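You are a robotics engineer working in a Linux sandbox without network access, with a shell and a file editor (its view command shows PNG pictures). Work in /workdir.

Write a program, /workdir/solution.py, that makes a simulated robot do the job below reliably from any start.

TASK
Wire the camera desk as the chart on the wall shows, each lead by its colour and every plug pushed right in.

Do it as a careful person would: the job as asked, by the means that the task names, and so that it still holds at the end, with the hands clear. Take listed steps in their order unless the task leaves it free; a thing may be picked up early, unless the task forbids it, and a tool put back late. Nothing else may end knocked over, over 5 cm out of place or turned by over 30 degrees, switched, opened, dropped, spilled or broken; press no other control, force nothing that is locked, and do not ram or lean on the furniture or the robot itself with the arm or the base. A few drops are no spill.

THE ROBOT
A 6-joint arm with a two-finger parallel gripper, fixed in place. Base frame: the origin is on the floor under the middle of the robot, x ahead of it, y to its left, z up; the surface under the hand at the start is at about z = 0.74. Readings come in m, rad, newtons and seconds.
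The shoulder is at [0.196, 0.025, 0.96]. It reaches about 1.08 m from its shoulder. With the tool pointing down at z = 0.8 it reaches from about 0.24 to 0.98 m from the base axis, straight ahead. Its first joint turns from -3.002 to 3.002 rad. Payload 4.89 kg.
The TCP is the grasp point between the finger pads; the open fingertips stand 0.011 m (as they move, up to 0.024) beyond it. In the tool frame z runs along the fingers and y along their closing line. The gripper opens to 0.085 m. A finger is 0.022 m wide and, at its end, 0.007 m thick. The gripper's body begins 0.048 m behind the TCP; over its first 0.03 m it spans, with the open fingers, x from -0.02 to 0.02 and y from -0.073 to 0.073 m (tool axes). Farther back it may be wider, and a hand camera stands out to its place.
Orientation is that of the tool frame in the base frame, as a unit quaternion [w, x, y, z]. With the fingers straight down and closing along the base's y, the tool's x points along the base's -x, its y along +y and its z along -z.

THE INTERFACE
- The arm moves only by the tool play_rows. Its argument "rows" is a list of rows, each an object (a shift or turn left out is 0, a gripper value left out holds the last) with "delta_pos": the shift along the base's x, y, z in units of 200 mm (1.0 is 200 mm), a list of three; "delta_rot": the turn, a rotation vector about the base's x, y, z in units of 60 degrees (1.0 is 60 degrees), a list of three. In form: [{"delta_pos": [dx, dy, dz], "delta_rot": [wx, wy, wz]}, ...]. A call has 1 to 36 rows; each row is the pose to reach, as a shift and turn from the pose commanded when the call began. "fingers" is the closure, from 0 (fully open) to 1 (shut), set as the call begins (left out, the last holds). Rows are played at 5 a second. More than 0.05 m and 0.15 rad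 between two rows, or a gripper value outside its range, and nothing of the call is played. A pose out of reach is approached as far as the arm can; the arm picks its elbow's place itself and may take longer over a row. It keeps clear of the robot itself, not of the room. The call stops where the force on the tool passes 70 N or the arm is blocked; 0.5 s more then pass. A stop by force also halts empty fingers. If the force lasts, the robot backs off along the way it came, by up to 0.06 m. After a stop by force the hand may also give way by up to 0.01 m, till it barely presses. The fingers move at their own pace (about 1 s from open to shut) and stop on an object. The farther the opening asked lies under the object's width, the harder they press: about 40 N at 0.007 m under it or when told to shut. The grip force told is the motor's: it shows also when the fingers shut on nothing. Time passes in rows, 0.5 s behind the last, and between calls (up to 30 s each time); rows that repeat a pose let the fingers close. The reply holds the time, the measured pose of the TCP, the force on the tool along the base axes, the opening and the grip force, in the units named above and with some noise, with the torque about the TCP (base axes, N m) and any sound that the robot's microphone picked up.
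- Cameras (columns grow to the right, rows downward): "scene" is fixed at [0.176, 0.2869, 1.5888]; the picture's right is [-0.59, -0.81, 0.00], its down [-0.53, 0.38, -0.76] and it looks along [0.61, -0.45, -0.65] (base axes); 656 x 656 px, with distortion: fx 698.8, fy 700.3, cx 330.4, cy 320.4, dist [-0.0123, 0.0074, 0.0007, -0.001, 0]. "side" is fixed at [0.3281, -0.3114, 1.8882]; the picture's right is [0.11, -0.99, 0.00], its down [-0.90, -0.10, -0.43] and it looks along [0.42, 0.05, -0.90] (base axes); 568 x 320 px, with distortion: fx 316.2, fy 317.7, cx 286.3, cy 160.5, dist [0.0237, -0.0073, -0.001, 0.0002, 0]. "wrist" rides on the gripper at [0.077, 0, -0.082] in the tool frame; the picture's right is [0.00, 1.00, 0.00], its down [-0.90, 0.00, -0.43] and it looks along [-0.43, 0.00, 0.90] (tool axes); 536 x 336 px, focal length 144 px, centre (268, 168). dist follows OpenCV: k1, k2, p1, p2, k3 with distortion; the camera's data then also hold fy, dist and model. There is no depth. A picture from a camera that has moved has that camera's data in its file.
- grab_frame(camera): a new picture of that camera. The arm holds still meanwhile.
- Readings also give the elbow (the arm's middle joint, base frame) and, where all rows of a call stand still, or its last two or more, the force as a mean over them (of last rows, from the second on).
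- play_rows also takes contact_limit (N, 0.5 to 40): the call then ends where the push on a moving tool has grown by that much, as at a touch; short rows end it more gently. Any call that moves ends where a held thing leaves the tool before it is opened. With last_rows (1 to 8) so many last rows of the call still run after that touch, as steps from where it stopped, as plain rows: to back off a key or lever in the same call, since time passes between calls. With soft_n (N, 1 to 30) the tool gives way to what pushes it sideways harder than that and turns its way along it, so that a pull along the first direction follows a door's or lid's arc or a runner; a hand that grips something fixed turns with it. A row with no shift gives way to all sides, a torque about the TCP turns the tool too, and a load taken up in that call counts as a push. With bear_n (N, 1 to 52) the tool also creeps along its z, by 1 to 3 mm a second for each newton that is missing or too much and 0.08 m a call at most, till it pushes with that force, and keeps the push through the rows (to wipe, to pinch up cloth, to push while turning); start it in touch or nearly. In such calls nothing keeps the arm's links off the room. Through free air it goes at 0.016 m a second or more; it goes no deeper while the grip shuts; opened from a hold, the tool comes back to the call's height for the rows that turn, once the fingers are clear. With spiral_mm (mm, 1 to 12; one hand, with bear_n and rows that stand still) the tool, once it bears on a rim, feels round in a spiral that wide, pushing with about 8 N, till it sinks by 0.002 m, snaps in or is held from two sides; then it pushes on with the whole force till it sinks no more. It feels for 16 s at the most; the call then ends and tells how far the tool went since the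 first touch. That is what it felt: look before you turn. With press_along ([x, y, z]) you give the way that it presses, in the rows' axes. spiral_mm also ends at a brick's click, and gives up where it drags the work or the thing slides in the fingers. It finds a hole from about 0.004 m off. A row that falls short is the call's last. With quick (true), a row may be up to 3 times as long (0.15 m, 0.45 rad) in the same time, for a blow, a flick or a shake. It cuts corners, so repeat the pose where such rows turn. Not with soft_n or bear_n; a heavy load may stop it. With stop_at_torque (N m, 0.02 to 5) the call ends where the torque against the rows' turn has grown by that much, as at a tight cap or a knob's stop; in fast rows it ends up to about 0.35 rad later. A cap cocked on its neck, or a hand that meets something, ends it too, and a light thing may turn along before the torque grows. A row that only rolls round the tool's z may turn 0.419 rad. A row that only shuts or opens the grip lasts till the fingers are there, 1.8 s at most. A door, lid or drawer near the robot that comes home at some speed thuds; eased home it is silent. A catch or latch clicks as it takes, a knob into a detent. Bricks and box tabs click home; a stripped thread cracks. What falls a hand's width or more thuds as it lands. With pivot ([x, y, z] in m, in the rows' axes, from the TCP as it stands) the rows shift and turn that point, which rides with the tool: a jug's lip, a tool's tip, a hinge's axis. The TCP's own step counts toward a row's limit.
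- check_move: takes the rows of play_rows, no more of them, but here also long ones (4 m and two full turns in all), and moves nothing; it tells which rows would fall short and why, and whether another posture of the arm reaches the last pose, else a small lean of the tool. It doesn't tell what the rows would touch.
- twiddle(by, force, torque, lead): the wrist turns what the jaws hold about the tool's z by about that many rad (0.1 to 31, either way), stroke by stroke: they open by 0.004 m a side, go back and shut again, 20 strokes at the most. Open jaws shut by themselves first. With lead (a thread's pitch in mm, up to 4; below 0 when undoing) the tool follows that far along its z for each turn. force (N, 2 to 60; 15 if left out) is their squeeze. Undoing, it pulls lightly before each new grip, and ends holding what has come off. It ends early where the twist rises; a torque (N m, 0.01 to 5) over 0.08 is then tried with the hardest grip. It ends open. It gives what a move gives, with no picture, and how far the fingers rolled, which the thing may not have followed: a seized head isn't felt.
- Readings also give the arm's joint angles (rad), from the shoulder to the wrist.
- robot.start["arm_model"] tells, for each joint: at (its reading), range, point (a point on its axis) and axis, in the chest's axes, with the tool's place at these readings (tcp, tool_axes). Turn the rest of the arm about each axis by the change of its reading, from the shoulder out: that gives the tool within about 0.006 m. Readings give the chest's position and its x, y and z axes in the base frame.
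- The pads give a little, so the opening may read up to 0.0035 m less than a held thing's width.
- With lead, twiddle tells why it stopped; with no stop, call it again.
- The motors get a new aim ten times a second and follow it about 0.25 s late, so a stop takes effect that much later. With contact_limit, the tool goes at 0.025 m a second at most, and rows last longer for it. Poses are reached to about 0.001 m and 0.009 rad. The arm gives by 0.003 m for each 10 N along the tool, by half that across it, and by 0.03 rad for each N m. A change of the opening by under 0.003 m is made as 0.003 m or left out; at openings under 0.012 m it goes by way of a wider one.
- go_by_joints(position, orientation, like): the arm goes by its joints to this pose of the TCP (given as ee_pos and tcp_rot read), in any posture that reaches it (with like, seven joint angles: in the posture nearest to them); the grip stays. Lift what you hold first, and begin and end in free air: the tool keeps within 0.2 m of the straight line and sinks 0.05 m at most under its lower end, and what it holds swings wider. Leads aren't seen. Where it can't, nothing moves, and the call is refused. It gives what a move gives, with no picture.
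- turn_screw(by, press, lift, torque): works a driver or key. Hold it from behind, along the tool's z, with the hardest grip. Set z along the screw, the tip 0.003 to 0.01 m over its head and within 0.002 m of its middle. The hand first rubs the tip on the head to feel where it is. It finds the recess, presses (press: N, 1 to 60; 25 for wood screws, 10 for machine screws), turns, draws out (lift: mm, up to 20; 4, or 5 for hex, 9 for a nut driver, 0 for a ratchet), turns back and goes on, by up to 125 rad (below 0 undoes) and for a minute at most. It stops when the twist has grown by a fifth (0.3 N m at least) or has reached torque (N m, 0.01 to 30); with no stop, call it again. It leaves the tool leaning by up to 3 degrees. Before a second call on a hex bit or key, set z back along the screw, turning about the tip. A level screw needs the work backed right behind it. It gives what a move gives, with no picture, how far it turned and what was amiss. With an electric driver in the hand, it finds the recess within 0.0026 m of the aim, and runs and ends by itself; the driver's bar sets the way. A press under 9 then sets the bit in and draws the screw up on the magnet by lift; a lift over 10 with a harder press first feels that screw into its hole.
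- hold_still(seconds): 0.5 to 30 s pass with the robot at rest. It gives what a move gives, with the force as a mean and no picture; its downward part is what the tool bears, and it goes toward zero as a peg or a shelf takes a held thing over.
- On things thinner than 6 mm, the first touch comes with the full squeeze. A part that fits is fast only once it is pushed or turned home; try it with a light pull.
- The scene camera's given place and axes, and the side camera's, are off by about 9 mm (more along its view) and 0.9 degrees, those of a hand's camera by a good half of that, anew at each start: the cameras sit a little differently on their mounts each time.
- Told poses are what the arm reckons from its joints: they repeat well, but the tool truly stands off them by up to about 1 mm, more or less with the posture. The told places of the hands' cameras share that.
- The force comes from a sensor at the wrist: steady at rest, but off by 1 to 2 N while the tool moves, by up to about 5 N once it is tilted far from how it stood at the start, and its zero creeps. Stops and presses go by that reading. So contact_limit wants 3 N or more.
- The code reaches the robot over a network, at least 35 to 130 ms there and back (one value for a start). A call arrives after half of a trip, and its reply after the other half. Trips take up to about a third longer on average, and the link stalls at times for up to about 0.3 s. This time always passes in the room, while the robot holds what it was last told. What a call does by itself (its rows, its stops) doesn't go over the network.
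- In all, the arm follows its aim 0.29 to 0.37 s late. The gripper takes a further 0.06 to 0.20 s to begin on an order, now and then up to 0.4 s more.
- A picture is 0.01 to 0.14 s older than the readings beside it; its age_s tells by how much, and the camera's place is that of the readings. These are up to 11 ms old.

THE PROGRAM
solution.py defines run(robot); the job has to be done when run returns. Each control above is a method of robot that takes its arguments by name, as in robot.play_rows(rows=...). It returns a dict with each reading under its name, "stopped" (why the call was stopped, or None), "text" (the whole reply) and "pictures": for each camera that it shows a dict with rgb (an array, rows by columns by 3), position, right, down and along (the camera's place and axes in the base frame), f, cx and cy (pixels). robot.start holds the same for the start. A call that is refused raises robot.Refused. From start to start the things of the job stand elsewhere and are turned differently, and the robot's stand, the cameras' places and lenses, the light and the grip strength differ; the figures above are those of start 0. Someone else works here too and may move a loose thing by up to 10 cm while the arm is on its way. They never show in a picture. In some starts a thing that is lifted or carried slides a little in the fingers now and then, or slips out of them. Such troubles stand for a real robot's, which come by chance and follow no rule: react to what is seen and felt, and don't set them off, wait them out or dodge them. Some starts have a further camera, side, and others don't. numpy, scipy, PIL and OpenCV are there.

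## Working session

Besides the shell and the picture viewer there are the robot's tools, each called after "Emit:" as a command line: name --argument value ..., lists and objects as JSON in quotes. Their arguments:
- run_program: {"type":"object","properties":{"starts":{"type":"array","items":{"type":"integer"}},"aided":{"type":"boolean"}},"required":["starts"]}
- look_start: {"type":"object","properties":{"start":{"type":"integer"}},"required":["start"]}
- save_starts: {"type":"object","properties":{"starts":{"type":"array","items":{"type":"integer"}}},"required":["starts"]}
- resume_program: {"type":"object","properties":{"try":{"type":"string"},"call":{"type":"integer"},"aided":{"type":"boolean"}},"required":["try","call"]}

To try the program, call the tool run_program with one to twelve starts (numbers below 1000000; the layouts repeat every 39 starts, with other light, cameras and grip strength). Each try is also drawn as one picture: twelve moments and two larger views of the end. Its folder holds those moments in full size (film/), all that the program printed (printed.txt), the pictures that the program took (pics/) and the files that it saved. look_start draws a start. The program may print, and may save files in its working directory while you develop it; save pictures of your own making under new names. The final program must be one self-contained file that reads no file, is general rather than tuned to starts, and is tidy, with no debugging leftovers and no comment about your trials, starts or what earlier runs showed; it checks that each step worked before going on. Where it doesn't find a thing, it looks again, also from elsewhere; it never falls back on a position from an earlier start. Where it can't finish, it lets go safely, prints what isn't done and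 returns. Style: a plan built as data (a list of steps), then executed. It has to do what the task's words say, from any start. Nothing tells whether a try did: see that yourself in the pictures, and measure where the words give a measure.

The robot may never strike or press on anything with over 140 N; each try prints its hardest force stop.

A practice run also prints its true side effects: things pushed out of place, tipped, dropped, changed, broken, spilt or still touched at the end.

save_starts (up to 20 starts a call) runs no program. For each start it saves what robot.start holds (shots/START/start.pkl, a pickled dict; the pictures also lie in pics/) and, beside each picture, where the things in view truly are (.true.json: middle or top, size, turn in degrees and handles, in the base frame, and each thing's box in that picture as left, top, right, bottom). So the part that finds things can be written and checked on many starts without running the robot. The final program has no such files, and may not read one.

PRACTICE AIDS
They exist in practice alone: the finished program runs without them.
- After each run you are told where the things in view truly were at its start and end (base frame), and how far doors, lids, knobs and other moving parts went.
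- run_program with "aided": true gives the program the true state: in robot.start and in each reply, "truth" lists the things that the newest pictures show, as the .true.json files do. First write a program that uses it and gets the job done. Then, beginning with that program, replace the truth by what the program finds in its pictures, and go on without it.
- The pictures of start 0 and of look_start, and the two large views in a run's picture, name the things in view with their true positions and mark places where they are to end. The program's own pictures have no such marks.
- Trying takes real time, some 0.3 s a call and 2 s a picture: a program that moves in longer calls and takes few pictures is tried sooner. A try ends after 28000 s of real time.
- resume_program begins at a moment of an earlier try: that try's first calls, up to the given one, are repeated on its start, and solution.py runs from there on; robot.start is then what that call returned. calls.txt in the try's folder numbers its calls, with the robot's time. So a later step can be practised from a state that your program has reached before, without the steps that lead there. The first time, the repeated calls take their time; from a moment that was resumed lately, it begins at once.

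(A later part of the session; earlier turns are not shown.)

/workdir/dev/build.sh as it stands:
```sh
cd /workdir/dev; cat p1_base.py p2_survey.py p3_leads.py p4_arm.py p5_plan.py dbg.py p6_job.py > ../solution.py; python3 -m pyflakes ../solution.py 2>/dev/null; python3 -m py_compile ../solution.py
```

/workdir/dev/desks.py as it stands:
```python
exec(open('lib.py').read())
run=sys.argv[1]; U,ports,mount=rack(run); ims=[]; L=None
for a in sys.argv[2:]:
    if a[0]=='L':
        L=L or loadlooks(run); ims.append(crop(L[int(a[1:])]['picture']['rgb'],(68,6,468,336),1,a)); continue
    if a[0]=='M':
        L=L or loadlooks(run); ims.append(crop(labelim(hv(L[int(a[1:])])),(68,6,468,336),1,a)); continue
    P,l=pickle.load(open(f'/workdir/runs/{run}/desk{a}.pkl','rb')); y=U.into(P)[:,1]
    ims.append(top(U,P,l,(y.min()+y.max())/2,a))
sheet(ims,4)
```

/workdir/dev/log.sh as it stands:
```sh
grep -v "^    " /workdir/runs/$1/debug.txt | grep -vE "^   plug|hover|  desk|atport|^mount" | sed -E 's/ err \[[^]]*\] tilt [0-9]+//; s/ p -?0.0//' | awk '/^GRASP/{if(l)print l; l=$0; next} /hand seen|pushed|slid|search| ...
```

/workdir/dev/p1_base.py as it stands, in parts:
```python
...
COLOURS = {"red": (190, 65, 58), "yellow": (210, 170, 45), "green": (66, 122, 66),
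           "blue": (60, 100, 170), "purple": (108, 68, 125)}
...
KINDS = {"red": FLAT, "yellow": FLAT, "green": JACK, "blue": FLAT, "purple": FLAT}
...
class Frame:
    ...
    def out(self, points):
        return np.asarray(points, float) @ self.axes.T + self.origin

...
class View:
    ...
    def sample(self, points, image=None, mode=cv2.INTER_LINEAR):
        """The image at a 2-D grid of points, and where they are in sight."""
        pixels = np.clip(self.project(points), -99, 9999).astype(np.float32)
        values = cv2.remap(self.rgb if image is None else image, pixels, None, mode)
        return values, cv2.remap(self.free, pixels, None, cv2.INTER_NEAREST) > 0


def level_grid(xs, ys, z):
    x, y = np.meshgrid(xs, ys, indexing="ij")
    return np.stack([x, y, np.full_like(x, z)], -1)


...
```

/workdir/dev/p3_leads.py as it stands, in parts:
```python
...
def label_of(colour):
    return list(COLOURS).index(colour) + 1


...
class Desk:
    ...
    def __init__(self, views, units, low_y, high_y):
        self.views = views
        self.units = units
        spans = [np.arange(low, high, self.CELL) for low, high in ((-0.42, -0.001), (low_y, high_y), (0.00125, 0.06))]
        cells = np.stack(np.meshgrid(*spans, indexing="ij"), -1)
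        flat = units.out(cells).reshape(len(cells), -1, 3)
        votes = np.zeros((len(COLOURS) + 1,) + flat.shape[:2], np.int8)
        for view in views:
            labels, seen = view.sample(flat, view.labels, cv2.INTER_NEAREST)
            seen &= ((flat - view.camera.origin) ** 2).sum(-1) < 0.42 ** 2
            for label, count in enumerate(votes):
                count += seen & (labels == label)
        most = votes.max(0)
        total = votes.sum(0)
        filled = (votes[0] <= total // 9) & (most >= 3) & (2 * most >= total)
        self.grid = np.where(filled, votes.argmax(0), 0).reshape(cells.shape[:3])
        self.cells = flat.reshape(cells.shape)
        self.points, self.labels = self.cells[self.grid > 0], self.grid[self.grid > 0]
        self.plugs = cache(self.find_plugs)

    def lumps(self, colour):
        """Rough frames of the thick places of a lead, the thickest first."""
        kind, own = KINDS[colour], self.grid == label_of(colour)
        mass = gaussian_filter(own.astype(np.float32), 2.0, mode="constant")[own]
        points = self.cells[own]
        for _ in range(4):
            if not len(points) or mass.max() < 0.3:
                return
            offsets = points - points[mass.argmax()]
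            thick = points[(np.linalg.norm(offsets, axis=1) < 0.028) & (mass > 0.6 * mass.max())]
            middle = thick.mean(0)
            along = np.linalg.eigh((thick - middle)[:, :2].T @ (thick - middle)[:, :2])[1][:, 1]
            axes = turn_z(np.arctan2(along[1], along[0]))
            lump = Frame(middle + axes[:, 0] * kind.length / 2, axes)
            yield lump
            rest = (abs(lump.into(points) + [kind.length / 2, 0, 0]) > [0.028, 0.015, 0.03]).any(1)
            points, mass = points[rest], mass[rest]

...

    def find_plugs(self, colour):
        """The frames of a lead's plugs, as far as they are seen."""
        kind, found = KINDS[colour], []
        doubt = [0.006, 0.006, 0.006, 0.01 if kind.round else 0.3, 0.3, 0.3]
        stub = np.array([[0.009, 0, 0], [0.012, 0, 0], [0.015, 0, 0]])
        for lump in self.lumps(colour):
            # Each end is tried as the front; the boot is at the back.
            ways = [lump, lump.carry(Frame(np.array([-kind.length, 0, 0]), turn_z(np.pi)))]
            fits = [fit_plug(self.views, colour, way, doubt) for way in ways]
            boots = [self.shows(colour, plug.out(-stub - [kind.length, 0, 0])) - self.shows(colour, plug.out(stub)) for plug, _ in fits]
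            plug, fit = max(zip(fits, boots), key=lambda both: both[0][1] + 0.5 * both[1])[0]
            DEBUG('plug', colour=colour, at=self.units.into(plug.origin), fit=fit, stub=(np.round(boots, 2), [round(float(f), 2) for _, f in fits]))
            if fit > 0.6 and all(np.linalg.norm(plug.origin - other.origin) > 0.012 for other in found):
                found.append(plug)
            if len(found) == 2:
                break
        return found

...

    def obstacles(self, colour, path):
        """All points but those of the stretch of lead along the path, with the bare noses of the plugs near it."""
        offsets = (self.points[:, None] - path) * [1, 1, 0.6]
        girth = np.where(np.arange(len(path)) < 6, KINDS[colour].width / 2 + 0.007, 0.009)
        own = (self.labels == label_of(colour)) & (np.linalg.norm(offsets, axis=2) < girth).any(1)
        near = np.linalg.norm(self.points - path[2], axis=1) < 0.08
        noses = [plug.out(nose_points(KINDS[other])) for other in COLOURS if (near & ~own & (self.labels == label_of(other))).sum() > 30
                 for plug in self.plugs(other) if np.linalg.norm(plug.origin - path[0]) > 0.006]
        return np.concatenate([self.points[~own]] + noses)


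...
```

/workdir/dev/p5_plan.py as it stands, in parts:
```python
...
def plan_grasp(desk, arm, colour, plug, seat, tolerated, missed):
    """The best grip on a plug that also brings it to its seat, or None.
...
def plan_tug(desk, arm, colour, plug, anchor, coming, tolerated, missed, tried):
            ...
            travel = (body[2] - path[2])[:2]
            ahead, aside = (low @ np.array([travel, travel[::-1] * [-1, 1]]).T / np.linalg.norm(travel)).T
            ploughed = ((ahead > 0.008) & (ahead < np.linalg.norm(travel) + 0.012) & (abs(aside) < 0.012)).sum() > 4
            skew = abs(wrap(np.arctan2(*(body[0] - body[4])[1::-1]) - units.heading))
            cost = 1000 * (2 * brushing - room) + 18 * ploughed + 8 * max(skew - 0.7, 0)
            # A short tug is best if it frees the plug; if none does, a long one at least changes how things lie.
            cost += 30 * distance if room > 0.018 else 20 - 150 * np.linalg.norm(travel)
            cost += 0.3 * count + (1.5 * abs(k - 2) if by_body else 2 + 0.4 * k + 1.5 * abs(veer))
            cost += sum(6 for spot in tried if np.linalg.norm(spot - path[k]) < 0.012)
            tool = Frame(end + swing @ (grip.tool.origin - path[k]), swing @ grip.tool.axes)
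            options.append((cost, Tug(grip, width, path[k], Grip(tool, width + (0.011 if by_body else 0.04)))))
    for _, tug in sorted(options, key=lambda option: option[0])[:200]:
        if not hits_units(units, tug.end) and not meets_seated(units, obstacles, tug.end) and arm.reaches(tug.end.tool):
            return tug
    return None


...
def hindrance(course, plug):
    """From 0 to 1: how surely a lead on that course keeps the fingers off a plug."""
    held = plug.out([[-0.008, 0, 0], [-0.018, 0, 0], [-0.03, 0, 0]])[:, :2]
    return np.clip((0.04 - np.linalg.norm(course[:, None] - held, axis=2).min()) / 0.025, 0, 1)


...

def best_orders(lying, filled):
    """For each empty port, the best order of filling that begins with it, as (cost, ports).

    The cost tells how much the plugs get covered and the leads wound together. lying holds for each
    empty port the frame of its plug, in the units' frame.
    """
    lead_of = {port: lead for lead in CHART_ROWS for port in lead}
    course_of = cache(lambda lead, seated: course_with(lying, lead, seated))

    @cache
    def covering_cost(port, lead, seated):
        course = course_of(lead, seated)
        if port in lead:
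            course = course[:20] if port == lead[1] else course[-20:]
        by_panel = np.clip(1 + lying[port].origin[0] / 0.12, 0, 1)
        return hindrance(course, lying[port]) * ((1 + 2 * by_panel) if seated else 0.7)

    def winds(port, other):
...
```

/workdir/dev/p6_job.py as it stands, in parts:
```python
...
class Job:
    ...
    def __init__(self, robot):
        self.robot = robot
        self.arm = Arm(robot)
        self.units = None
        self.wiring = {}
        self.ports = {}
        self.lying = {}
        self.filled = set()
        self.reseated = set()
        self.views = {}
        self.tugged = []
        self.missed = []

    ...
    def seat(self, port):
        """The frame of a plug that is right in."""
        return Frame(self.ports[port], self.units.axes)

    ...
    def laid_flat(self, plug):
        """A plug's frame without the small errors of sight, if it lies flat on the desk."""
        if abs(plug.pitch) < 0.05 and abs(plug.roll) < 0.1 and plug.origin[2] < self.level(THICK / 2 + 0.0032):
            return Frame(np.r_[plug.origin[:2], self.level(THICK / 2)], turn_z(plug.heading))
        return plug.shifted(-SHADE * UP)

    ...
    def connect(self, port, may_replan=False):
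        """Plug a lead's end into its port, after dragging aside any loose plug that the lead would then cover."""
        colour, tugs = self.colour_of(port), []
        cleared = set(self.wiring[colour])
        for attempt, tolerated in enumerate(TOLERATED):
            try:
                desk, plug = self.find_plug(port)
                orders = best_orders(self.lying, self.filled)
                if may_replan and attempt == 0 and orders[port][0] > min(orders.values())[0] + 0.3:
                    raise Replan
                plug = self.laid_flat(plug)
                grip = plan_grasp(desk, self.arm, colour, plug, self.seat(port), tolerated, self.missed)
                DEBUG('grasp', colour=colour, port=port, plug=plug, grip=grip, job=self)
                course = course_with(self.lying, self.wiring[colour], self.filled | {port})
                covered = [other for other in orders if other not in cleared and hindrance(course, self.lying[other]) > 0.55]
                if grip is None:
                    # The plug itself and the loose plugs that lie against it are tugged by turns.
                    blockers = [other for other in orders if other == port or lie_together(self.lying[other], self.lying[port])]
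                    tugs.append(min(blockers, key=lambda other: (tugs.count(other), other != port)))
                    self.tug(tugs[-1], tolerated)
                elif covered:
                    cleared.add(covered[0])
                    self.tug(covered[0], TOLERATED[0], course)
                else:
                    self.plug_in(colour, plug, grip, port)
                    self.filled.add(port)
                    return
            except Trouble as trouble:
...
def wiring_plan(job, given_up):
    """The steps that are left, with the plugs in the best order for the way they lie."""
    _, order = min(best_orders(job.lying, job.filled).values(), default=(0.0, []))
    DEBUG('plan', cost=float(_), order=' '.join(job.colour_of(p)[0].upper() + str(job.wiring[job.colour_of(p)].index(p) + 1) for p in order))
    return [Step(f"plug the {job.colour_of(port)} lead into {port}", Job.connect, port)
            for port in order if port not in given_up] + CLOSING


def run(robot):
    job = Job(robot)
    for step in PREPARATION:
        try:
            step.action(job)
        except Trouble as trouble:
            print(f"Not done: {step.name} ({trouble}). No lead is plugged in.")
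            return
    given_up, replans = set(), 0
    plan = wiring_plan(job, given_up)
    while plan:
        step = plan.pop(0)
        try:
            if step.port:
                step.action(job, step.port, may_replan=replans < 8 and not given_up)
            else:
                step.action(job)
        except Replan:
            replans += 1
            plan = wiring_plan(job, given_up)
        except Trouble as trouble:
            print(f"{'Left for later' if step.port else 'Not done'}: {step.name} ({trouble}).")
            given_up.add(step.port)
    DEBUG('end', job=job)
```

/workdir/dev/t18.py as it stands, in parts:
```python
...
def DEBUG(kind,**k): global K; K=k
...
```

Emit:
run_program --starts '[106,110,101,51,114,115,116,117,124,125,128,138]' --aided true

```text
start 106: the program ran to its end; ended at 761 s after 361 calls; force stops 0; side effects: none; picture: runs/014_start106/film.png
truly, at the start (base frame, m): red lead middle [0.546, 0.064, 0.745]; red plug middle [0.642, 0.134, 0.747], turned -72.0 degrees; red plug middle [0.662, 0.054, 0.748], turned -76.0 degrees; blue lead middle [0.588, -0.041, 0.743]; blue plug middle [0.698, -0.032, 0.747], turned -106.0 degrees; blue plug middle [0.69, -0.105, 0.747], turned -105.0 degrees; yellow lead middle [0.588, -0.172, 0.743]; yellow plug middle [0.703, -0.194, 0.747], turned -119.0 degrees; yellow plug middle [0.665, -0.256, 0.747], turned -119.0 degrees; green lead middle [0.577, -0.413, 0.743]; green plug middle [0.684, -0.348, 0.747], turned -76.0 degrees; green plug middle [0.702, -0.421, 0.747], turned -76.0 degrees; purple lead middle [0.601, -0.551, 0.743]; purple plug middle [0.713, -0.522, 0.747], turned -94.0 degrees; purple plug middle [0.708, -0.597, 0.747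], turned -94.0 degrees
truly, at the end (base frame, m): red lead middle [0.671, 0.025, 0.762]; red plug middle [0.775, 0.115, 0.78], turned -89.0 degrees; red plug middle [0.775, -0.065, 0.78], turned -91.0 degrees; blue lead middle [0.669, -0.048, 0.76]; blue plug middle [0.775, 0.02, 0.78], turned -90.0 degrees; blue plug middle [0.775, -0.118, 0.78], turned -90.0 degrees; yellow lead middle [0.673, -0.265, 0.759]; yellow plug middle [0.775, -0.17, 0.78], turned -89.0 degrees; yellow plug middle [0.775, -0.36, 0.78], turned -91.0 degrees; green lead middle [0.679, -0.339, 0.763]; green plug middle [0.786, -0.223, 0.78], turned -90.0 degrees; green plug middle [0.786, -0.455, 0.78], turned -90.0 degrees; purple lead middle [0.687, -0.412, 0.767]; purple plug middle [0.775, -0.275, 0.78], turned -89.0 degrees; purple plug middle [0.775, -0.55, 0.78], turned -91.0 degrees
END {'tug': 1, 'TROUBLE': 0, 'search': 0, 'slid': 0} clock 760.8 filled 10 bad {}

start 110: the program did not end by itself; ended at 127 s after 86 calls; force stops 0; side effects: none; picture: runs/014_start110/film.png
truly, at the start (base frame, m): red lead middle [0.668, 0.127, 0.743]; red plug middle [0.784, 0.137, 0.747], turned -104.0 degrees; red plug middle [0.765, 0.064, 0.747], turned -104.0 degrees; blue lead middle [0.552, -0.111, 0.743]; blue plug middle [0.661, -0.071, 0.747], turned -89.0 degrees; blue plug middle [0.663, -0.146, 0.747], turned -88.0 degrees; yellow lead middle [0.579, -0.276, 0.747]; yellow plug middle [0.683, -0.222, 0.747], turned -82.0 degrees; yellow plug middle [0.69, -0.294, 0.747], turned -81.0 degrees; green lead middle [0.606, -0.383, 0.745]; green plug middle [0.722, -0.339, 0.747], turned -88.0 degrees; green plug middle [0.729, -0.412, 0.747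], turned -84.0 degrees; purple lead middle [0.599, -0.547, 0.743]; purple plug middle [0.7, -0.491, 0.747], turned -79.0 degrees; purple plug middle [0.714, -0.564, 0.747], turned -79.0 degrees
truly, at the end (base frame, m): red lead middle [0.668, 0.127, 0.743]; red plug middle [0.784, 0.137, 0.747], turned -104.0 degrees; red plug middle [0.765, 0.064, 0.747], turned -104.0 degrees; blue lead middle [0.632, -0.041, 0.753]; blue plug middle [0.775, -0.03, 0.78], turned -90.0 degrees; blue plug middle [0.678, -0.147, 0.747], turned -128.0 degrees; yellow lead middle [0.579, -0.276, 0.747]; yellow plug middle [0.683, -0.222, 0.747], turned -82.0 degrees; yellow plug middle [0.69, -0.294, 0.747], turned -81.0 degrees; green lead middle [0.606, -0.383, 0.745]; green plug middle [0.722, -0.339, 0.747], turned -88.0 degrees; green plug middle [0.729, -0.412, 0.747], turned -84.0 degrees; purple lead middle [0.599, -0.547, 0.743]; purple plug middle [0.7, -0.491, 0.747], turned -79.0 degrees; purple plug middle [0.714, -0.564, 0.747], turned -79.0 degrees

start 101: the simulator could not run this start; take another

start 51: the program ran to its end; ended at 947 s after 472 calls; force stops 0; side effects: none; picture: runs/014_start51/film.png
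truly, at the start (base frame, m): red lead middle [0.666, 0.112, 0.743]; red plug middle [0.764, 0.169, 0.747], turned -79.0 degrees; red plug middle [0.783, 0.096, 0.747], turned -79.0 degrees; blue lead middle [0.618, 0.005, 0.743]; blue plug middle [0.729, 0.04, 0.747], turned -91.0 degrees; blue plug middle [0.728, -0.04, 0.747], turned -96.0 degrees; yellow lead middle [0.66, -0.13, 0.743]; yellow plug middle [0.776, -0.134, 0.747], turned -111.0 degrees; yellow plug middle [0.749, -0.204, 0.747], turned -111.0 degrees; green lead middle [0.672, -0.383, 0.745]; green plug middle [0.762, -0.302, 0.747], turned -65.0 degrees; green plug middle [0.8, -0.362, 0.747], turned -67.0 degrees; purple lead middle [0.673, -0.405, 0.745]; purple plug middle [0.786, -0.43, 0.748], turned -122.0 degrees; purple plug middle [0.746, -0.496, 0.747], turned -122.0 degrees
truly, at the end (base frame, m): red lead middle [0.721, 0.075, 0.763]; red plug middle [0.825, 0.165, 0.78], turned -90.0 degrees; red plug middle [0.825, -0.015, 0.78], turned -90.0 degrees; blue lead middle [0.719, 0.001, 0.76]; blue plug middle [0.825, 0.07, 0.78], turned -90.0 degrees; blue plug middle [0.825, -0.067, 0.78], turned -90.0 degrees; yellow lead middle [0.723, -0.214, 0.759]; yellow plug middle [0.825, -0.12, 0.78], turned -89.0 degrees; yellow plug middle [0.825, -0.31, 0.78], turned -91.0 degrees; green lead middle [0.729, -0.29, 0.764]; green plug middle [0.836, -0.173, 0.78], turned -90.0 degrees; green plug middle [0.836, -0.405, 0.78], turned -90.0 degrees; purple lead middle [0.737, -0.362, 0.765]; purple plug middle [0.825, -0.226, 0.78], turned -88.0 degrees; purple plug middle [0.825, -0.5, 0.78], turned -92.0 degrees
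END {'tug': 4, 'TROUBLE': 0, 'search': 0, 'slid': 0} clock 947.5 filled 10 bad {}

start 114: the program did not end by itself; ended at 128 s after 89 calls; force stops 0; side effects: vd red lead b is still touched; picture: runs/014_start114/film.png
truly, at the start (base frame, m): red lead middle [0.619, 0.03, 0.743]; red plug middle [0.723, 0.079, 0.747], turned -83.0 degrees; red plug middle [0.733, 0.005, 0.747], turned -84.0 degrees; blue lead middle [0.633, -0.098, 0.743]; blue plug middle [0.748, -0.118, 0.747], turned -118.0 degrees; blue plug middle [0.712, -0.183, 0.747], turned -119.0 degrees; yellow lead middle [0.607, -0.337, 0.744]; yellow plug middle [0.704, -0.267, 0.747], turned -73.0 degrees; yellow plug middle [0.715, -0.335, 0.747], turned -67.0 degrees; green lead middle [0.606, -0.448, 0.745]; green plug middle [0.712, -0.413, 0.747], turned -94.0 degrees; green plug middle [0.737, -0.47, 0.747], turned -84.0 degrees; purple lead middle [0.62, -0.614, 0.743]; purple plug middle [0.735, -0.62, 0.747], turned -112.0 degrees; purple plug middle [0.708, -0.69, 0.747], turned -111.0 degrees
truly, at the end (base frame, m): red lead middle [0.619, 0.03, 0.743]; red plug middle [0.723, 0.079, 0.747], turned -83.0 degrees; red plug middle [0.733, 0.005, 0.747], turned -84.0 degrees; blue lead middle [0.655, -0.182, 0.753]; blue plug middle [0.751, -0.127, 0.747], turned -86.0 degrees; blue plug middle [0.775, -0.218, 0.78], turned -90.0 degrees; yellow lead middle [0.607, -0.337, 0.744]; yellow plug middle [0.704, -0.267, 0.747], turned -73.0 degrees; yellow plug middle [0.715, -0.335, 0.747], turned -67.0 degrees; green lead middle [0.606, -0.448, 0.745]; green plug middle [0.712, -0.413, 0.747], turned -94.0 degrees; green plug middle [0.737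, -0.47, 0.747], turned -84.0 degrees; purple lead middle [0.62, -0.614, 0.743]; purple plug middle [0.735, -0.62, 0.747], turned -112.0 degrees; purple plug middle [0.708, -0.69, 0.747], turned -111.0 degrees

start 115: the simulator could not run this start; take another

start 116: the program ran to its end; ended at 825 s after 382 calls; force stops 0; side effects: none; picture: runs/014_start116/film.png
truly, at the start (base frame, m): red lead middle [0.636, 0.117, 0.743]; red plug middle [0.751, 0.107, 0.747], turned -114.0 degrees; red plug middle [0.721, 0.038, 0.747], turned -114.0 degrees; blue lead middle [0.671, -0.039, 0.743]; blue plug middle [0.785, -0.02, 0.747], turned -99.0 degrees; blue plug middle [0.773, -0.094, 0.747], turned -99.0 degrees; yellow lead middle [0.638, -0.198, 0.743]; yellow plug middle [0.739, -0.141, 0.747], turned -80.0 degrees; yellow plug middle [0.752, -0.215, 0.747], turned -80.0 degrees; green lead middle [0.678, -0.362, 0.743]; green plug middle [0.784, -0.295, 0.747], turned -75.0 degrees; green plug middle [0.804, -0.367, 0.747], turned -75.0 degrees; purple lead middle [0.597, -0.467, 0.743]; purple plug middle [0.712, -0.485, 0.747], turned -117.0 degrees; purple plug middle [0.677, -0.551, 0.747], turned -117.0 degrees
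truly, at the end (base frame, m): red lead middle [0.721, 0.025, 0.763]; red plug middle [0.825, 0.115, 0.78], turned -89.0 degrees; red plug middle [0.825, -0.065, 0.78], turned -90.0 degrees; blue lead middle [0.719, -0.049, 0.76]; blue plug middle [0.825, 0.02, 0.78], turned -90.0 degrees; blue plug middle [0.825, -0.118, 0.78], turned -90.0 degrees; yellow lead middle [0.723, -0.265, 0.759]; yellow plug middle [0.825, -0.17, 0.78], turned -89.0 degrees; yellow plug middle [0.825, -0.36, 0.78], turned -90.0 degrees; green lead middle [0.73, -0.34, 0.759]; green plug middle [0.836, -0.223, 0.78], turned -90.0 degrees; green plug middle [0.836, -0.455, 0.78], turned -90.0 degrees; purple lead middle [0.737, -0.412, 0.767]; purple plug middle [0.825, -0.275, 0.78], turned -89.0 degrees; purple plug middle [0.825, -0.55, 0.78], turned -91.0 degrees
purple lead, RECORDER in: the plug slid too far in the fingers; looking again
END {'tug': 1, 'TROUBLE': 1, 'search': 0, 'slid': 1} clock 825.0 filled 10 bad {}

start 117: the simulator could not run this start; take another

start 124: the program did not end by itself; ended at 619 s after 373 calls; force stops 0; side effects: none; picture: runs/014_start124/film.png
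truly, at the start (base frame, m): red lead middle [0.51, -0.041, 0.743]; red plug middle [0.624, -0.019, 0.747], turned -98.0 degrees; red plug middle [0.613, -0.093, 0.747], turned -98.0 degrees; blue lead middle [0.612, -0.046, 0.751]; blue plug middle [0.723, -0.008, 0.747], turned -90.0 degrees; blue plug middle [0.723, -0.083, 0.747], turned -90.0 degrees; yellow lead middle [0.642, -0.217, 0.743]; yellow plug middle [0.732, -0.144, 0.747], turned -70.0 degrees; yellow plug middle [0.758, -0.215, 0.747], turned -70.0 degrees; green lead middle [0.625, -0.459, 0.743]; green plug middle [0.725, -0.404, 0.747], turned -64.0 degrees; green plug middle [0.757, -0.471, 0.747], turned -64.0 degrees; purple lead middle [0.511, -0.596, 0.743]; purple plug middle [0.598, -0.519, 0.747], turned -67.0 degrees; purple plug middle [0.627, -0.588, 0.747], turned -67.0 degrees
truly, at the end (base frame, m): red lead middle [0.406, 0.124, 0.743]; red plug middle [0.514, 0.165, 0.747], turned -102.0 degrees; red plug middle [0.501, 0.012, 0.747], turned -128.0 degrees; blue lead middle [0.519, 0.115, 0.75]; blue plug middle [0.628, 0.098, 0.747], turned -125.0 degrees; blue plug middle [0.592, 0.006, 0.747], turned -131.0 degrees; yellow lead middle [0.642, -0.217, 0.743]; yellow plug middle [0.732, -0.144, 0.747], turned -70.0 degrees; yellow plug middle [0.758, -0.215, 0.747], turned -70.0 degrees; green lead middle [0.625, -0.459, 0.743]; green plug middle [0.725, -0.404, 0.747], turned -64.0 degrees; green plug middle [0.757, -0.471, 0.747], turned -64.0 degrees; purple lead middle [0.511, -0.596, 0.743]; purple plug middle [0.598, -0.519, 0.747], turned -67.0 degrees; purple plug middle [0.627, -0.588, 0.747], turned -67.0 degrees
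red lead, OVERHEAD out: the red plug cannot be got at; looking again
red lead, OVERHEAD out: the red plug cannot be got at; looking again
red lead, OVERHEAD out: the red plug cannot be got at; looking again
red lead, OVERHEAD out: the red plug cannot be got at; looking again
red lead, OVERHEAD out: the red plug cannot be got at; looking again

start 125: the program ran to its end; ended at 1056 s after 499 calls; force stops 0; side effects: none; picture: runs/014_start125/film.png
truly, at the start (base frame, m): red lead middle [0.696, 0.025, 0.743]; red plug middle [0.81, 0.046, 0.747], turned -98.0 degrees; red plug middle [0.799, -0.028, 0.747], turned -98.0 degrees; blue lead middle [0.604, -0.127, 0.743]; blue plug middle [0.708, -0.078, 0.747], turned -83.0 degrees; blue plug middle [0.718, -0.153, 0.747], turned -83.0 degrees; yellow lead middle [0.688, -0.166, 0.745]; yellow plug middle [0.803, -0.147, 0.747], turned -100.0 degrees; yellow plug middle [0.79, -0.221, 0.747], turned -100.0 degrees; green lead middle [0.612, -0.366, 0.743]; green plug middle [0.738, -0.372, 0.747], turned -110.0 degrees; green plug middle [0.712, -0.443, 0.747], turned -110.0 degrees; purple lead middle [0.532, -0.51, 0.743]; purple plug middle [0.648, -0.498, 0.747], turned -103.0 degrees; purple plug middle [0.631, -0.571, 0.747], turned -103.0 degrees
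truly, at the end (base frame, m): red lead middle [0.722, -0.026, 0.761]; red plug middle [0.825, 0.064, 0.781], turned -88.0 degrees; red plug middle [0.825, -0.115, 0.78], turned -90.0 degrees; blue lead middle [0.719, -0.099, 0.761]; blue plug middle [0.825, -0.03, 0.78], turned -90.0 degrees; blue plug middle [0.825, -0.168, 0.78], turned -90.0 degrees; yellow lead middle [0.723, -0.314, 0.76]; yellow plug middle [0.825, -0.221, 0.78], turned -89.0 degrees; yellow plug middle [0.825, -0.41, 0.78], turned -91.0 degrees; green lead middle [0.73, -0.389, 0.76]; green plug middle [0.836, -0.273, 0.78], turned -90.0 degrees; green plug middle [0.836, -0.505, 0.78], turned -90.0 degrees; purple lead middle [0.737, -0.463, 0.767]; purple plug middle [0.825, -0.326, 0.78], turned -89.0 degrees; purple plug middle [0.825, -0.6, 0.78], turned -90.0 degrees
END {'tug': 3, 'TROUBLE': 0, 'search': 1, 'slid': 0} clock 1056.4 filled 10 bad {}

start 128: the program did not end by itself; ended at 268 s after 121 calls; force stops 0; side effects: vd blue lead a is still touched; picture: runs/014_start128/film.png
truly, at the start (base frame, m): red lead middle [0.675, -0.007, 0.743]; red plug middle [0.79, 0.012, 0.747], turned -99.0 degrees; red plug middle [0.778, -0.062, 0.747], turned -99.0 degrees; blue lead middle [0.694, -0.148, 0.743]; blue plug middle [0.809, -0.145, 0.747], turned -108.0 degrees; blue plug middle [0.787, -0.217, 0.747], turned -108.0 degrees; yellow lead middle [0.658, -0.388, 0.745]; yellow plug middle [0.744, -0.31, 0.747], turned -68.0 degrees; yellow plug middle [0.773, -0.379, 0.747], turned -66.0 degrees; green lead middle [0.657, -0.428, 0.745]; green plug middle [0.785, -0.483, 0.747], turned -126.0 degrees; green plug middle [0.72, -0.511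, 0.747], turned -117.0 degrees; purple lead middle [0.575, -0.594, 0.743]; purple plug middle [0.685, -0.559, 0.747], turned -91.0 degrees; purple plug middle [0.684, -0.634, 0.747], turned -91.0 degrees
truly, at the end (base frame, m): red lead middle [0.698, 0.011, 0.753]; red plug middle [0.825, 0.015, 0.78], turned -90.0 degrees; red plug middle [0.781, -0.03, 0.747], turned -92.0 degrees; blue lead middle [0.694, -0.148, 0.743]; blue plug middle [0.809, -0.145, 0.747], turned -107.0 degrees; blue plug middle [0.787, -0.217, 0.747], turned -108.0 degrees; yellow lead middle [0.658, -0.388, 0.745]; yellow plug middle [0.744, -0.31, 0.747], turned -68.0 degrees; yellow plug middle [0.773, -0.379, 0.747], turned -66.0 degrees; green lead middle [0.657, -0.428, 0.745]; green plug middle [0.785, -0.483, 0.747], turned -126.0 degrees; green plug middle [0.72, -0.511, 0.747], turned -117.0 degrees; purple lead middle [0.575, -0.594, 0.743]; purple plug middle [0.685, -0.559, 0.747], turned -91.0 degrees; purple plug middle [0.684, -0.634, 0.747], turned -91.0 degrees

start 138: the simulator could not run this start; take another
```

```bash
cd /workdir; df -h . /tmp | cat; free -m; cat /sys/fs/cgroup/memory.max /sys/fs/cgroup/memory.peak 2>/dev/null; cat /sys/fs/cgroup/memory.events 2>/dev/null; du -sh runs; for s in 110 114 124 128; do echo == $s; ls runs/014_start$s; tail -5 runs/014_start$s/printed.txt | cut -c1-200; tail -3 runs/014_start$s/debug.txt | cut -c1-200; tail -2 runs/014_start$s/calls.txt | cut -c1-200; done; ls runs | grep 014
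```

```text
Filesystem      Size  Used Avail Use% Mounted on
/dev/vda        252G  9.6G   72G  12% /
/dev/vda        252G  9.6G   72G  12% /
               total        used        free      shared  buff/cache   available
Mem:            3984         358        3231          13         630        3625
Swap:              0           0           0
7.5G	runs
== 110
calls.txt
debug.txt
desk1.pkl
desk2.pkl
desk3.pkl
desk4.pkl
desk5.pkl
film
film.png
looks.pkl
pics
printed.txt
rack.pkl
solution.py
  desk 5 7 views, look 35
   plug blue [  0.5 190.4  40.8] 0.84 (array([-0.1,  0.1]), [0.8, 0.84])
   plug blue [-100.3   62.8    7.6] 0.96 (array([-0.9,  0.9]), [0.87, 0.96])
85 126.2 s play_rows
86 126.6 s grab_frame
== 114
calls.txt
debug.txt
desk1.pkl
desk2.pkl
desk3.pkl
desk4.pkl
desk5.pkl
film
film.png
looks.pkl
pics
printed.txt
rack.pkl
solution.py
    look 36
  hover shift=[ 0.3 -0.2 -0.2] fit=0.96
    t126.1 at [-66.7 274.3  27.2] err [-0.3  0.  -0.1] [ 1. -1. -2.] F [0.0, 1.1, -0.1] gap 0.0336 con=6.00 
88 126.1 s play_rows
89 127.6 s play_rows
== 124
calls.txt
debug.txt
desk1.pkl
desk10.pkl
desk11.pkl
desk12.pkl
desk13.pkl
desk14.pkl
desk15.pkl
desk16.pkl
desk17.pkl
desk18.pkl
desk19.pkl
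desk2.pkl
desk20.pkl
desk21.pkl
desk22.pkl
desk23.pkl
desk24.pkl
desk25.pkl
desk26.pkl
desk27.pkl
desk28.pkl
desk29.pkl
desk3.pkl
desk30.pkl
desk31.pkl
desk32.pkl
desk33.pkl
desk4.pkl
desk5.pkl
desk6.pkl
desk7.pkl
desk8.pkl
desk9.pkl
film
film.png
looks.pkl
pics
printed.txt
rack.pkl
solution.py
red lead, OVERHEAD out: the red plug cannot be got at; looking again
red lead, OVERHEAD out: the red plug cannot be got at; looking again
red lead, OVERHEAD out: the red plug cannot be got at; looking again
red lead, OVERHEAD out: the red plug cannot be got at; looking again
red lead, OVERHEAD out: the red plug cannot be got at; looking again
    t615.4 at [-140.3   40.3  140.5] err [-0.3  0.3  0.5] [ 0. -3. -2.] F [-0.3, -0.5, 0.9] gap 0.0843 fin=0.01 
    look 172
    t618.6 at [-289.5   39.8  139.4] err [ 0.5 -0.2 -0.6] [-1. -1.  8.] F [-0.2, -1.2, 0.6] gap 0.0843 fin=0.01 
372 618.6 s play_rows
373 618.9 s grab_frame
== 128
calls.txt
debug.txt
desk1.pkl
desk2.pkl
desk3.pkl
desk4.pkl
desk5.pkl
desk6.pkl
desk7.pkl
desk8.pkl
film
film.png
looks.pkl
pics
printed.txt
rack.pkl
solution.py
    t259.6 at [-40.5 126.9  27.1] err [-0.  -0.8 -0.1] [-4.  1. -5.] F [-1.0, 0.3, -0.6] gap 0.0341 con=6.00 
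    t261.1 at [-40.6 127.   27.3] err [-0.1 -0.7  0.1] [-4.  1. -5.] F [-0.9, 0.6, -0.5] gap 0.0208 fin=0.89 ['mean force: [-0.85, 0.35, -0.57]']
    look 50
120 261.1 s play_rows
121 267.6 s grab_frame
014_start101
014_start106
014_start110
014_start114
014_start115
014_start116
014_start117
014_start124
014_start125
014_start128
014_start138
014_start51
```

```bash
cd /workdir/dev; python3 - <<'EOF'
def rep(a,b,n=1):
    global s
    assert s.count(a)==n,(a,s.count(a))
    s=s.replace(a,b)
s=open('p3_leads.py').read()
a=s.index("        spans = [np.arange(low, high, self.CELL)"); b=s.index("    def lumps(")
s=s[:a]+'''        self.found = {}
        xs, ys, zs = (np.arange(low, high, self.CELL) for low, high in ((-0.42, -0.001), (low_y, high_y), (0.00125, 0.06)))
        self.grid = np.stack([self.agreed_labels(units.out(level_grid(xs, ys, z))) for z in zs], -1)
        i, j, k = np.nonzero(self.grid)
        self.points, self.labels = units.out(np.c_[xs[i], ys[j], zs[k]]), self.grid[i, j, k]

    def agreed_labels(self, cells):
        """For a 2-D grid of cells, the colour on which the views agree, or 0."""
        votes = np.zeros((len(COLOURS) + 1,) + cells.shape[:2], np.int8)
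        for view in self.views:
            labels, seen = view.sample(cells, view.labels, cv2.INTER_NEAREST)
            seen &= ((cells - view.camera.origin) ** 2).sum(-1) < 0.42 ** 2
            for label, count in enumerate(votes):
                count += seen & (labels == label)
        most, total = votes.max(0), votes.sum(0)
        filled = (votes[0] <= total // 9) & (most >= 3) & (2 * most >= total)
        return np.where(filled, votes.argmax(0), 0).astype(np.uint8)

'''+s[b:]
rep("points = self.cells[own]","points = self.points[self.labels == label_of(colour)]")
rep('''    def find_plugs(self, colour):
        """The frames of a lead's plugs, as far as they are seen."""
        kind, found = KINDS[colour], []
''','''    def plugs(self, colour):
        """The frames of a lead's plugs, as far as they are seen."""
        if colour in self.found:
            return self.found[colour]
        kind, found = KINDS[colour], self.found.setdefault(colour, [])
''')
open('p3_leads.py','w').write(s)
EOF
bash build.sh; python3 t33.py; rm -rf ../runs/00* ../runs/010* ../runs/014_start{110,114,128,101,115,117,138}; bash log.sh 014_start124 200; grep -E "^  desk|GRASP" ../runs/014_start124/debug.txt | awk '/desk/{d=$2} /GRASP/{printf "%s:%s ", d, $2}'
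```

```text
base 107
views 208
0 214 peak 225 1.2 0.42
1 211 peak 225 1.26 0.4
2 211 peak 225 1.23 0.4
3 211 peak 225 1.16 0.39
4 211 peak 225 1.04 0.34
5 211 peak 225 1.07 0.36
 plan cost=1.6704 order=R1 B1 G1 Y2 Y1 B2 R2 G2 P1 P2
red OVERHEAD out [-151.6 199.2 7.] h -8 BLOCKED | tug red spot=[-250.5 226.1 3.4] width=0.005 shift=[-86.7 96.8 0.]
red OVERHEAD out [-240.7 283.1 7.] h -16 BLOCKED | tug red spot=[-309.1 304.6 5.4] width=0.005 shift=[-3.9 99.9 0.]
red OVERHEAD out [-246.2 375.9 7.] h -15 BLOCKED | tug red spot=[-314.9 396.6 5.3] width=0.005 shift=[-18. 8.8 0.]
red OVERHEAD out [-262. 382.7 7.] h -11 BLOCKED | TROUBLE the red plug cannot be got at
red OVERHEAD out [-261.8 382.8 7.] h -11 BLOCKED | TROUBLE the red plug cannot be got at
red OVERHEAD out [-261.8 382.8 7.] h -11 BLOCKED | TROUBLE the red plug cannot be got at
red OVERHEAD out [-261.8 382.5 7.] h -11 BLOCKED | TROUBLE the red plug cannot be got at
red OVERHEAD out [-261.9 382.8 7.] h -11 BLOCKED | TROUBLE the red plug cannot be got at
3:red 7:red 11:red 15:red 19:red 23:red 27:red 31:red 
```

```bash
cd /workdir/dev; python3 desks.py 014_start124 3 4 7 11 L0 L14 L15 L16; cp a.png b.png;  grep "  desk" ../runs/014_start124/debug.txt | head -12; ls ../runs/014_start124/pics | head -3
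```

```text
  desk 1 13 views, look 25
  desk 2 7 views, look 25
  desk 3 14 views, look 32
  desk 4 10 views, look 32
  desk 5 7 views, look 39
  desk 6 16 views, look 55
  desk 7 12 views, look 55
  desk 8 10 views, look 55
  desk 9 6 views, look 61
  desk 10 14 views, look 75
  desk 11 12 views, look 75
  desk 12 8 views, look 75
000_scene.json
000_scene.png
000_side.json
```

View /workdir/dev/b.png

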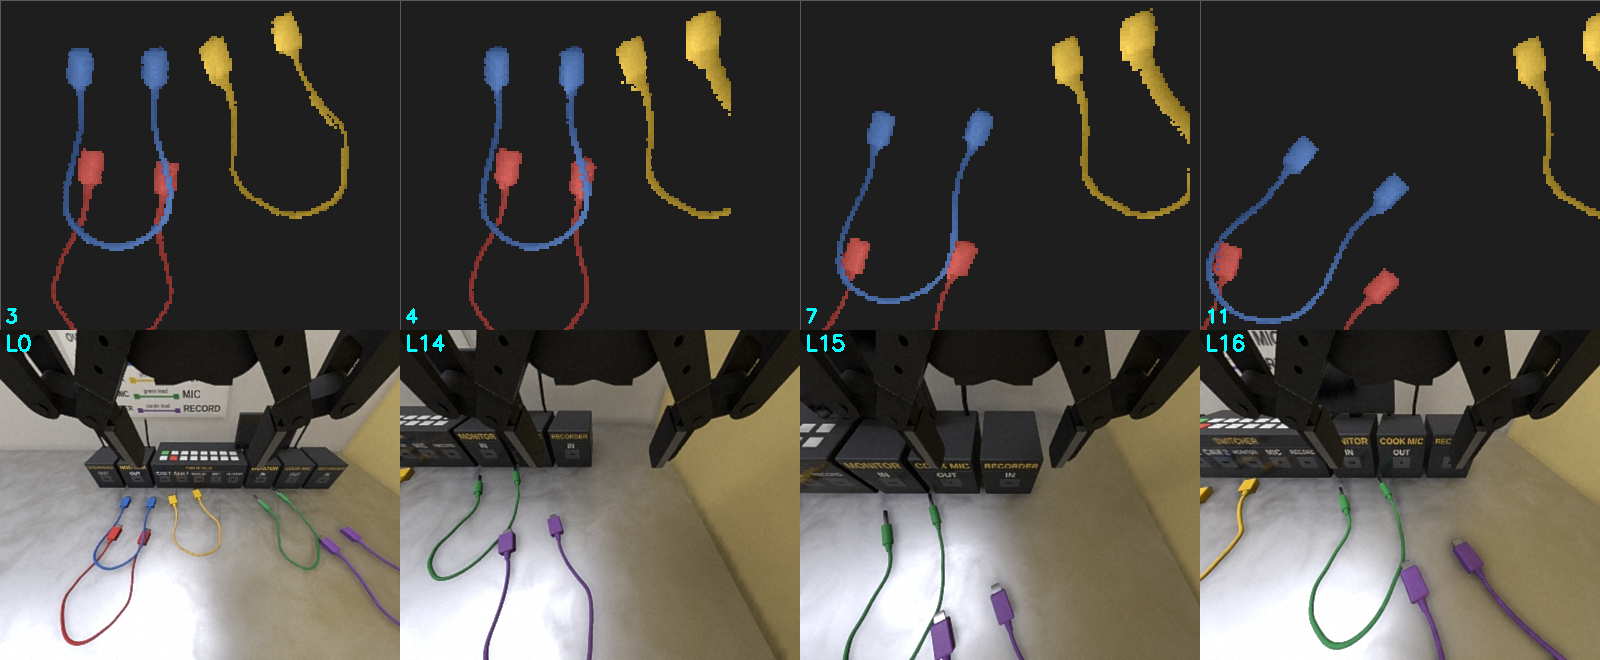

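```bash
cd /workdir/dev; python3 - <<'EOF'
def rep(a,b,n=1):
    global s
    assert s.count(a)==n,(a,s.count(a))
    s=s.replace(a,b)
s=open('p3_leads.py').read()
rep('''    def obstacles(self, colour, path):''','''    def lies_by(self, colour, plug):
        """Whether a lead lies over a plug or close beside it."""
        own = self.points[self.labels == label_of(colour)]
        return (np.linalg.norm((own - plug.out([-0.018, 0, 0])) * [1, 1, 0.5], axis=1) < 0.026).sum() > 3

    def obstacles(self, colour, path):''')
open('p3_leads.py','w').write(s)
s=open('p5_plan.py').read()
rep('''            cost += sum(6 for spot in tried''','''            cost += 100 * (max(-0.2 - x.min(), 0) + max(y.max() - 0.33, 0) + max(-0.42 - y.min(), 0))
            cost += sum(6 for spot in tried''')
rep("def best_orders(lying, filled):","def best_orders(lying, filled, blocking):")
rep('''empty port the frame of its plug, in the units' frame.
''','''empty port the frame of its plug, in the units' frame; blocking holds what has been seen to keep the
    fingers off a plug, as (port, lead, the lead's seated ends).
''')
rep('''        return hindrance(course, lying[port]) * ((1 + 2 * by_panel) if seated else 0.7)
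''','''        cost = hindrance(course, lying[port]) * ((1 + 2 * by_panel) if seated else 0.7)
        return max(cost, 2.0) if (port, lead, seated) in blocking else cost
''')
open('p5_plan.py','w').write(s)
s=open('p6_job.py').read()
rep("        self.reseated = set()\n","        self.reseated = set()\n        self.blocking = set()\n")
rep('''                orders = best_orders(self.lying, self.filled)
                if may_replan and attempt == 0 and orders[port][0] > min(orders.values())[0] + 0.3:
                    raise Replan
                plug = self.laid_flat(plug)
                grip = plan_grasp(desk, self.arm, colour, plug, self.seat(port), tolerated, self.missed)
                DEBUG('grasp', colour=colour, port=port, plug=plug, grip=grip, job=self)
''','''                plug = self.laid_flat(plug)
                grip = plan_grasp(desk, self.arm, colour, plug, self.seat(port), tolerated, self.missed)
                DEBUG('grasp', colour=colour, port=port, plug=plug, grip=grip, job=self)
                if grip is None:
                    self.blocking |= {(port, lead, frozenset(lead) & self.filled) for other, lead in self.wiring.items()
                                      if other != colour and desk.lies_by(other, plug)}
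                orders = best_orders(self.lying, self.filled, self.blocking)
                if may_replan and attempt == 0 and orders[port][0] > min(orders.values())[0] + 0.3:
                    raise Replan
''')
rep("best_orders(job.lying, job.filled).values()","best_orders(job.lying, job.filled, job.blocking).values()")
rep("replans < 8","replans < 12")
open('p6_job.py','w').write(s)
EOF
bash build.sh
```

```text
(no output)
```

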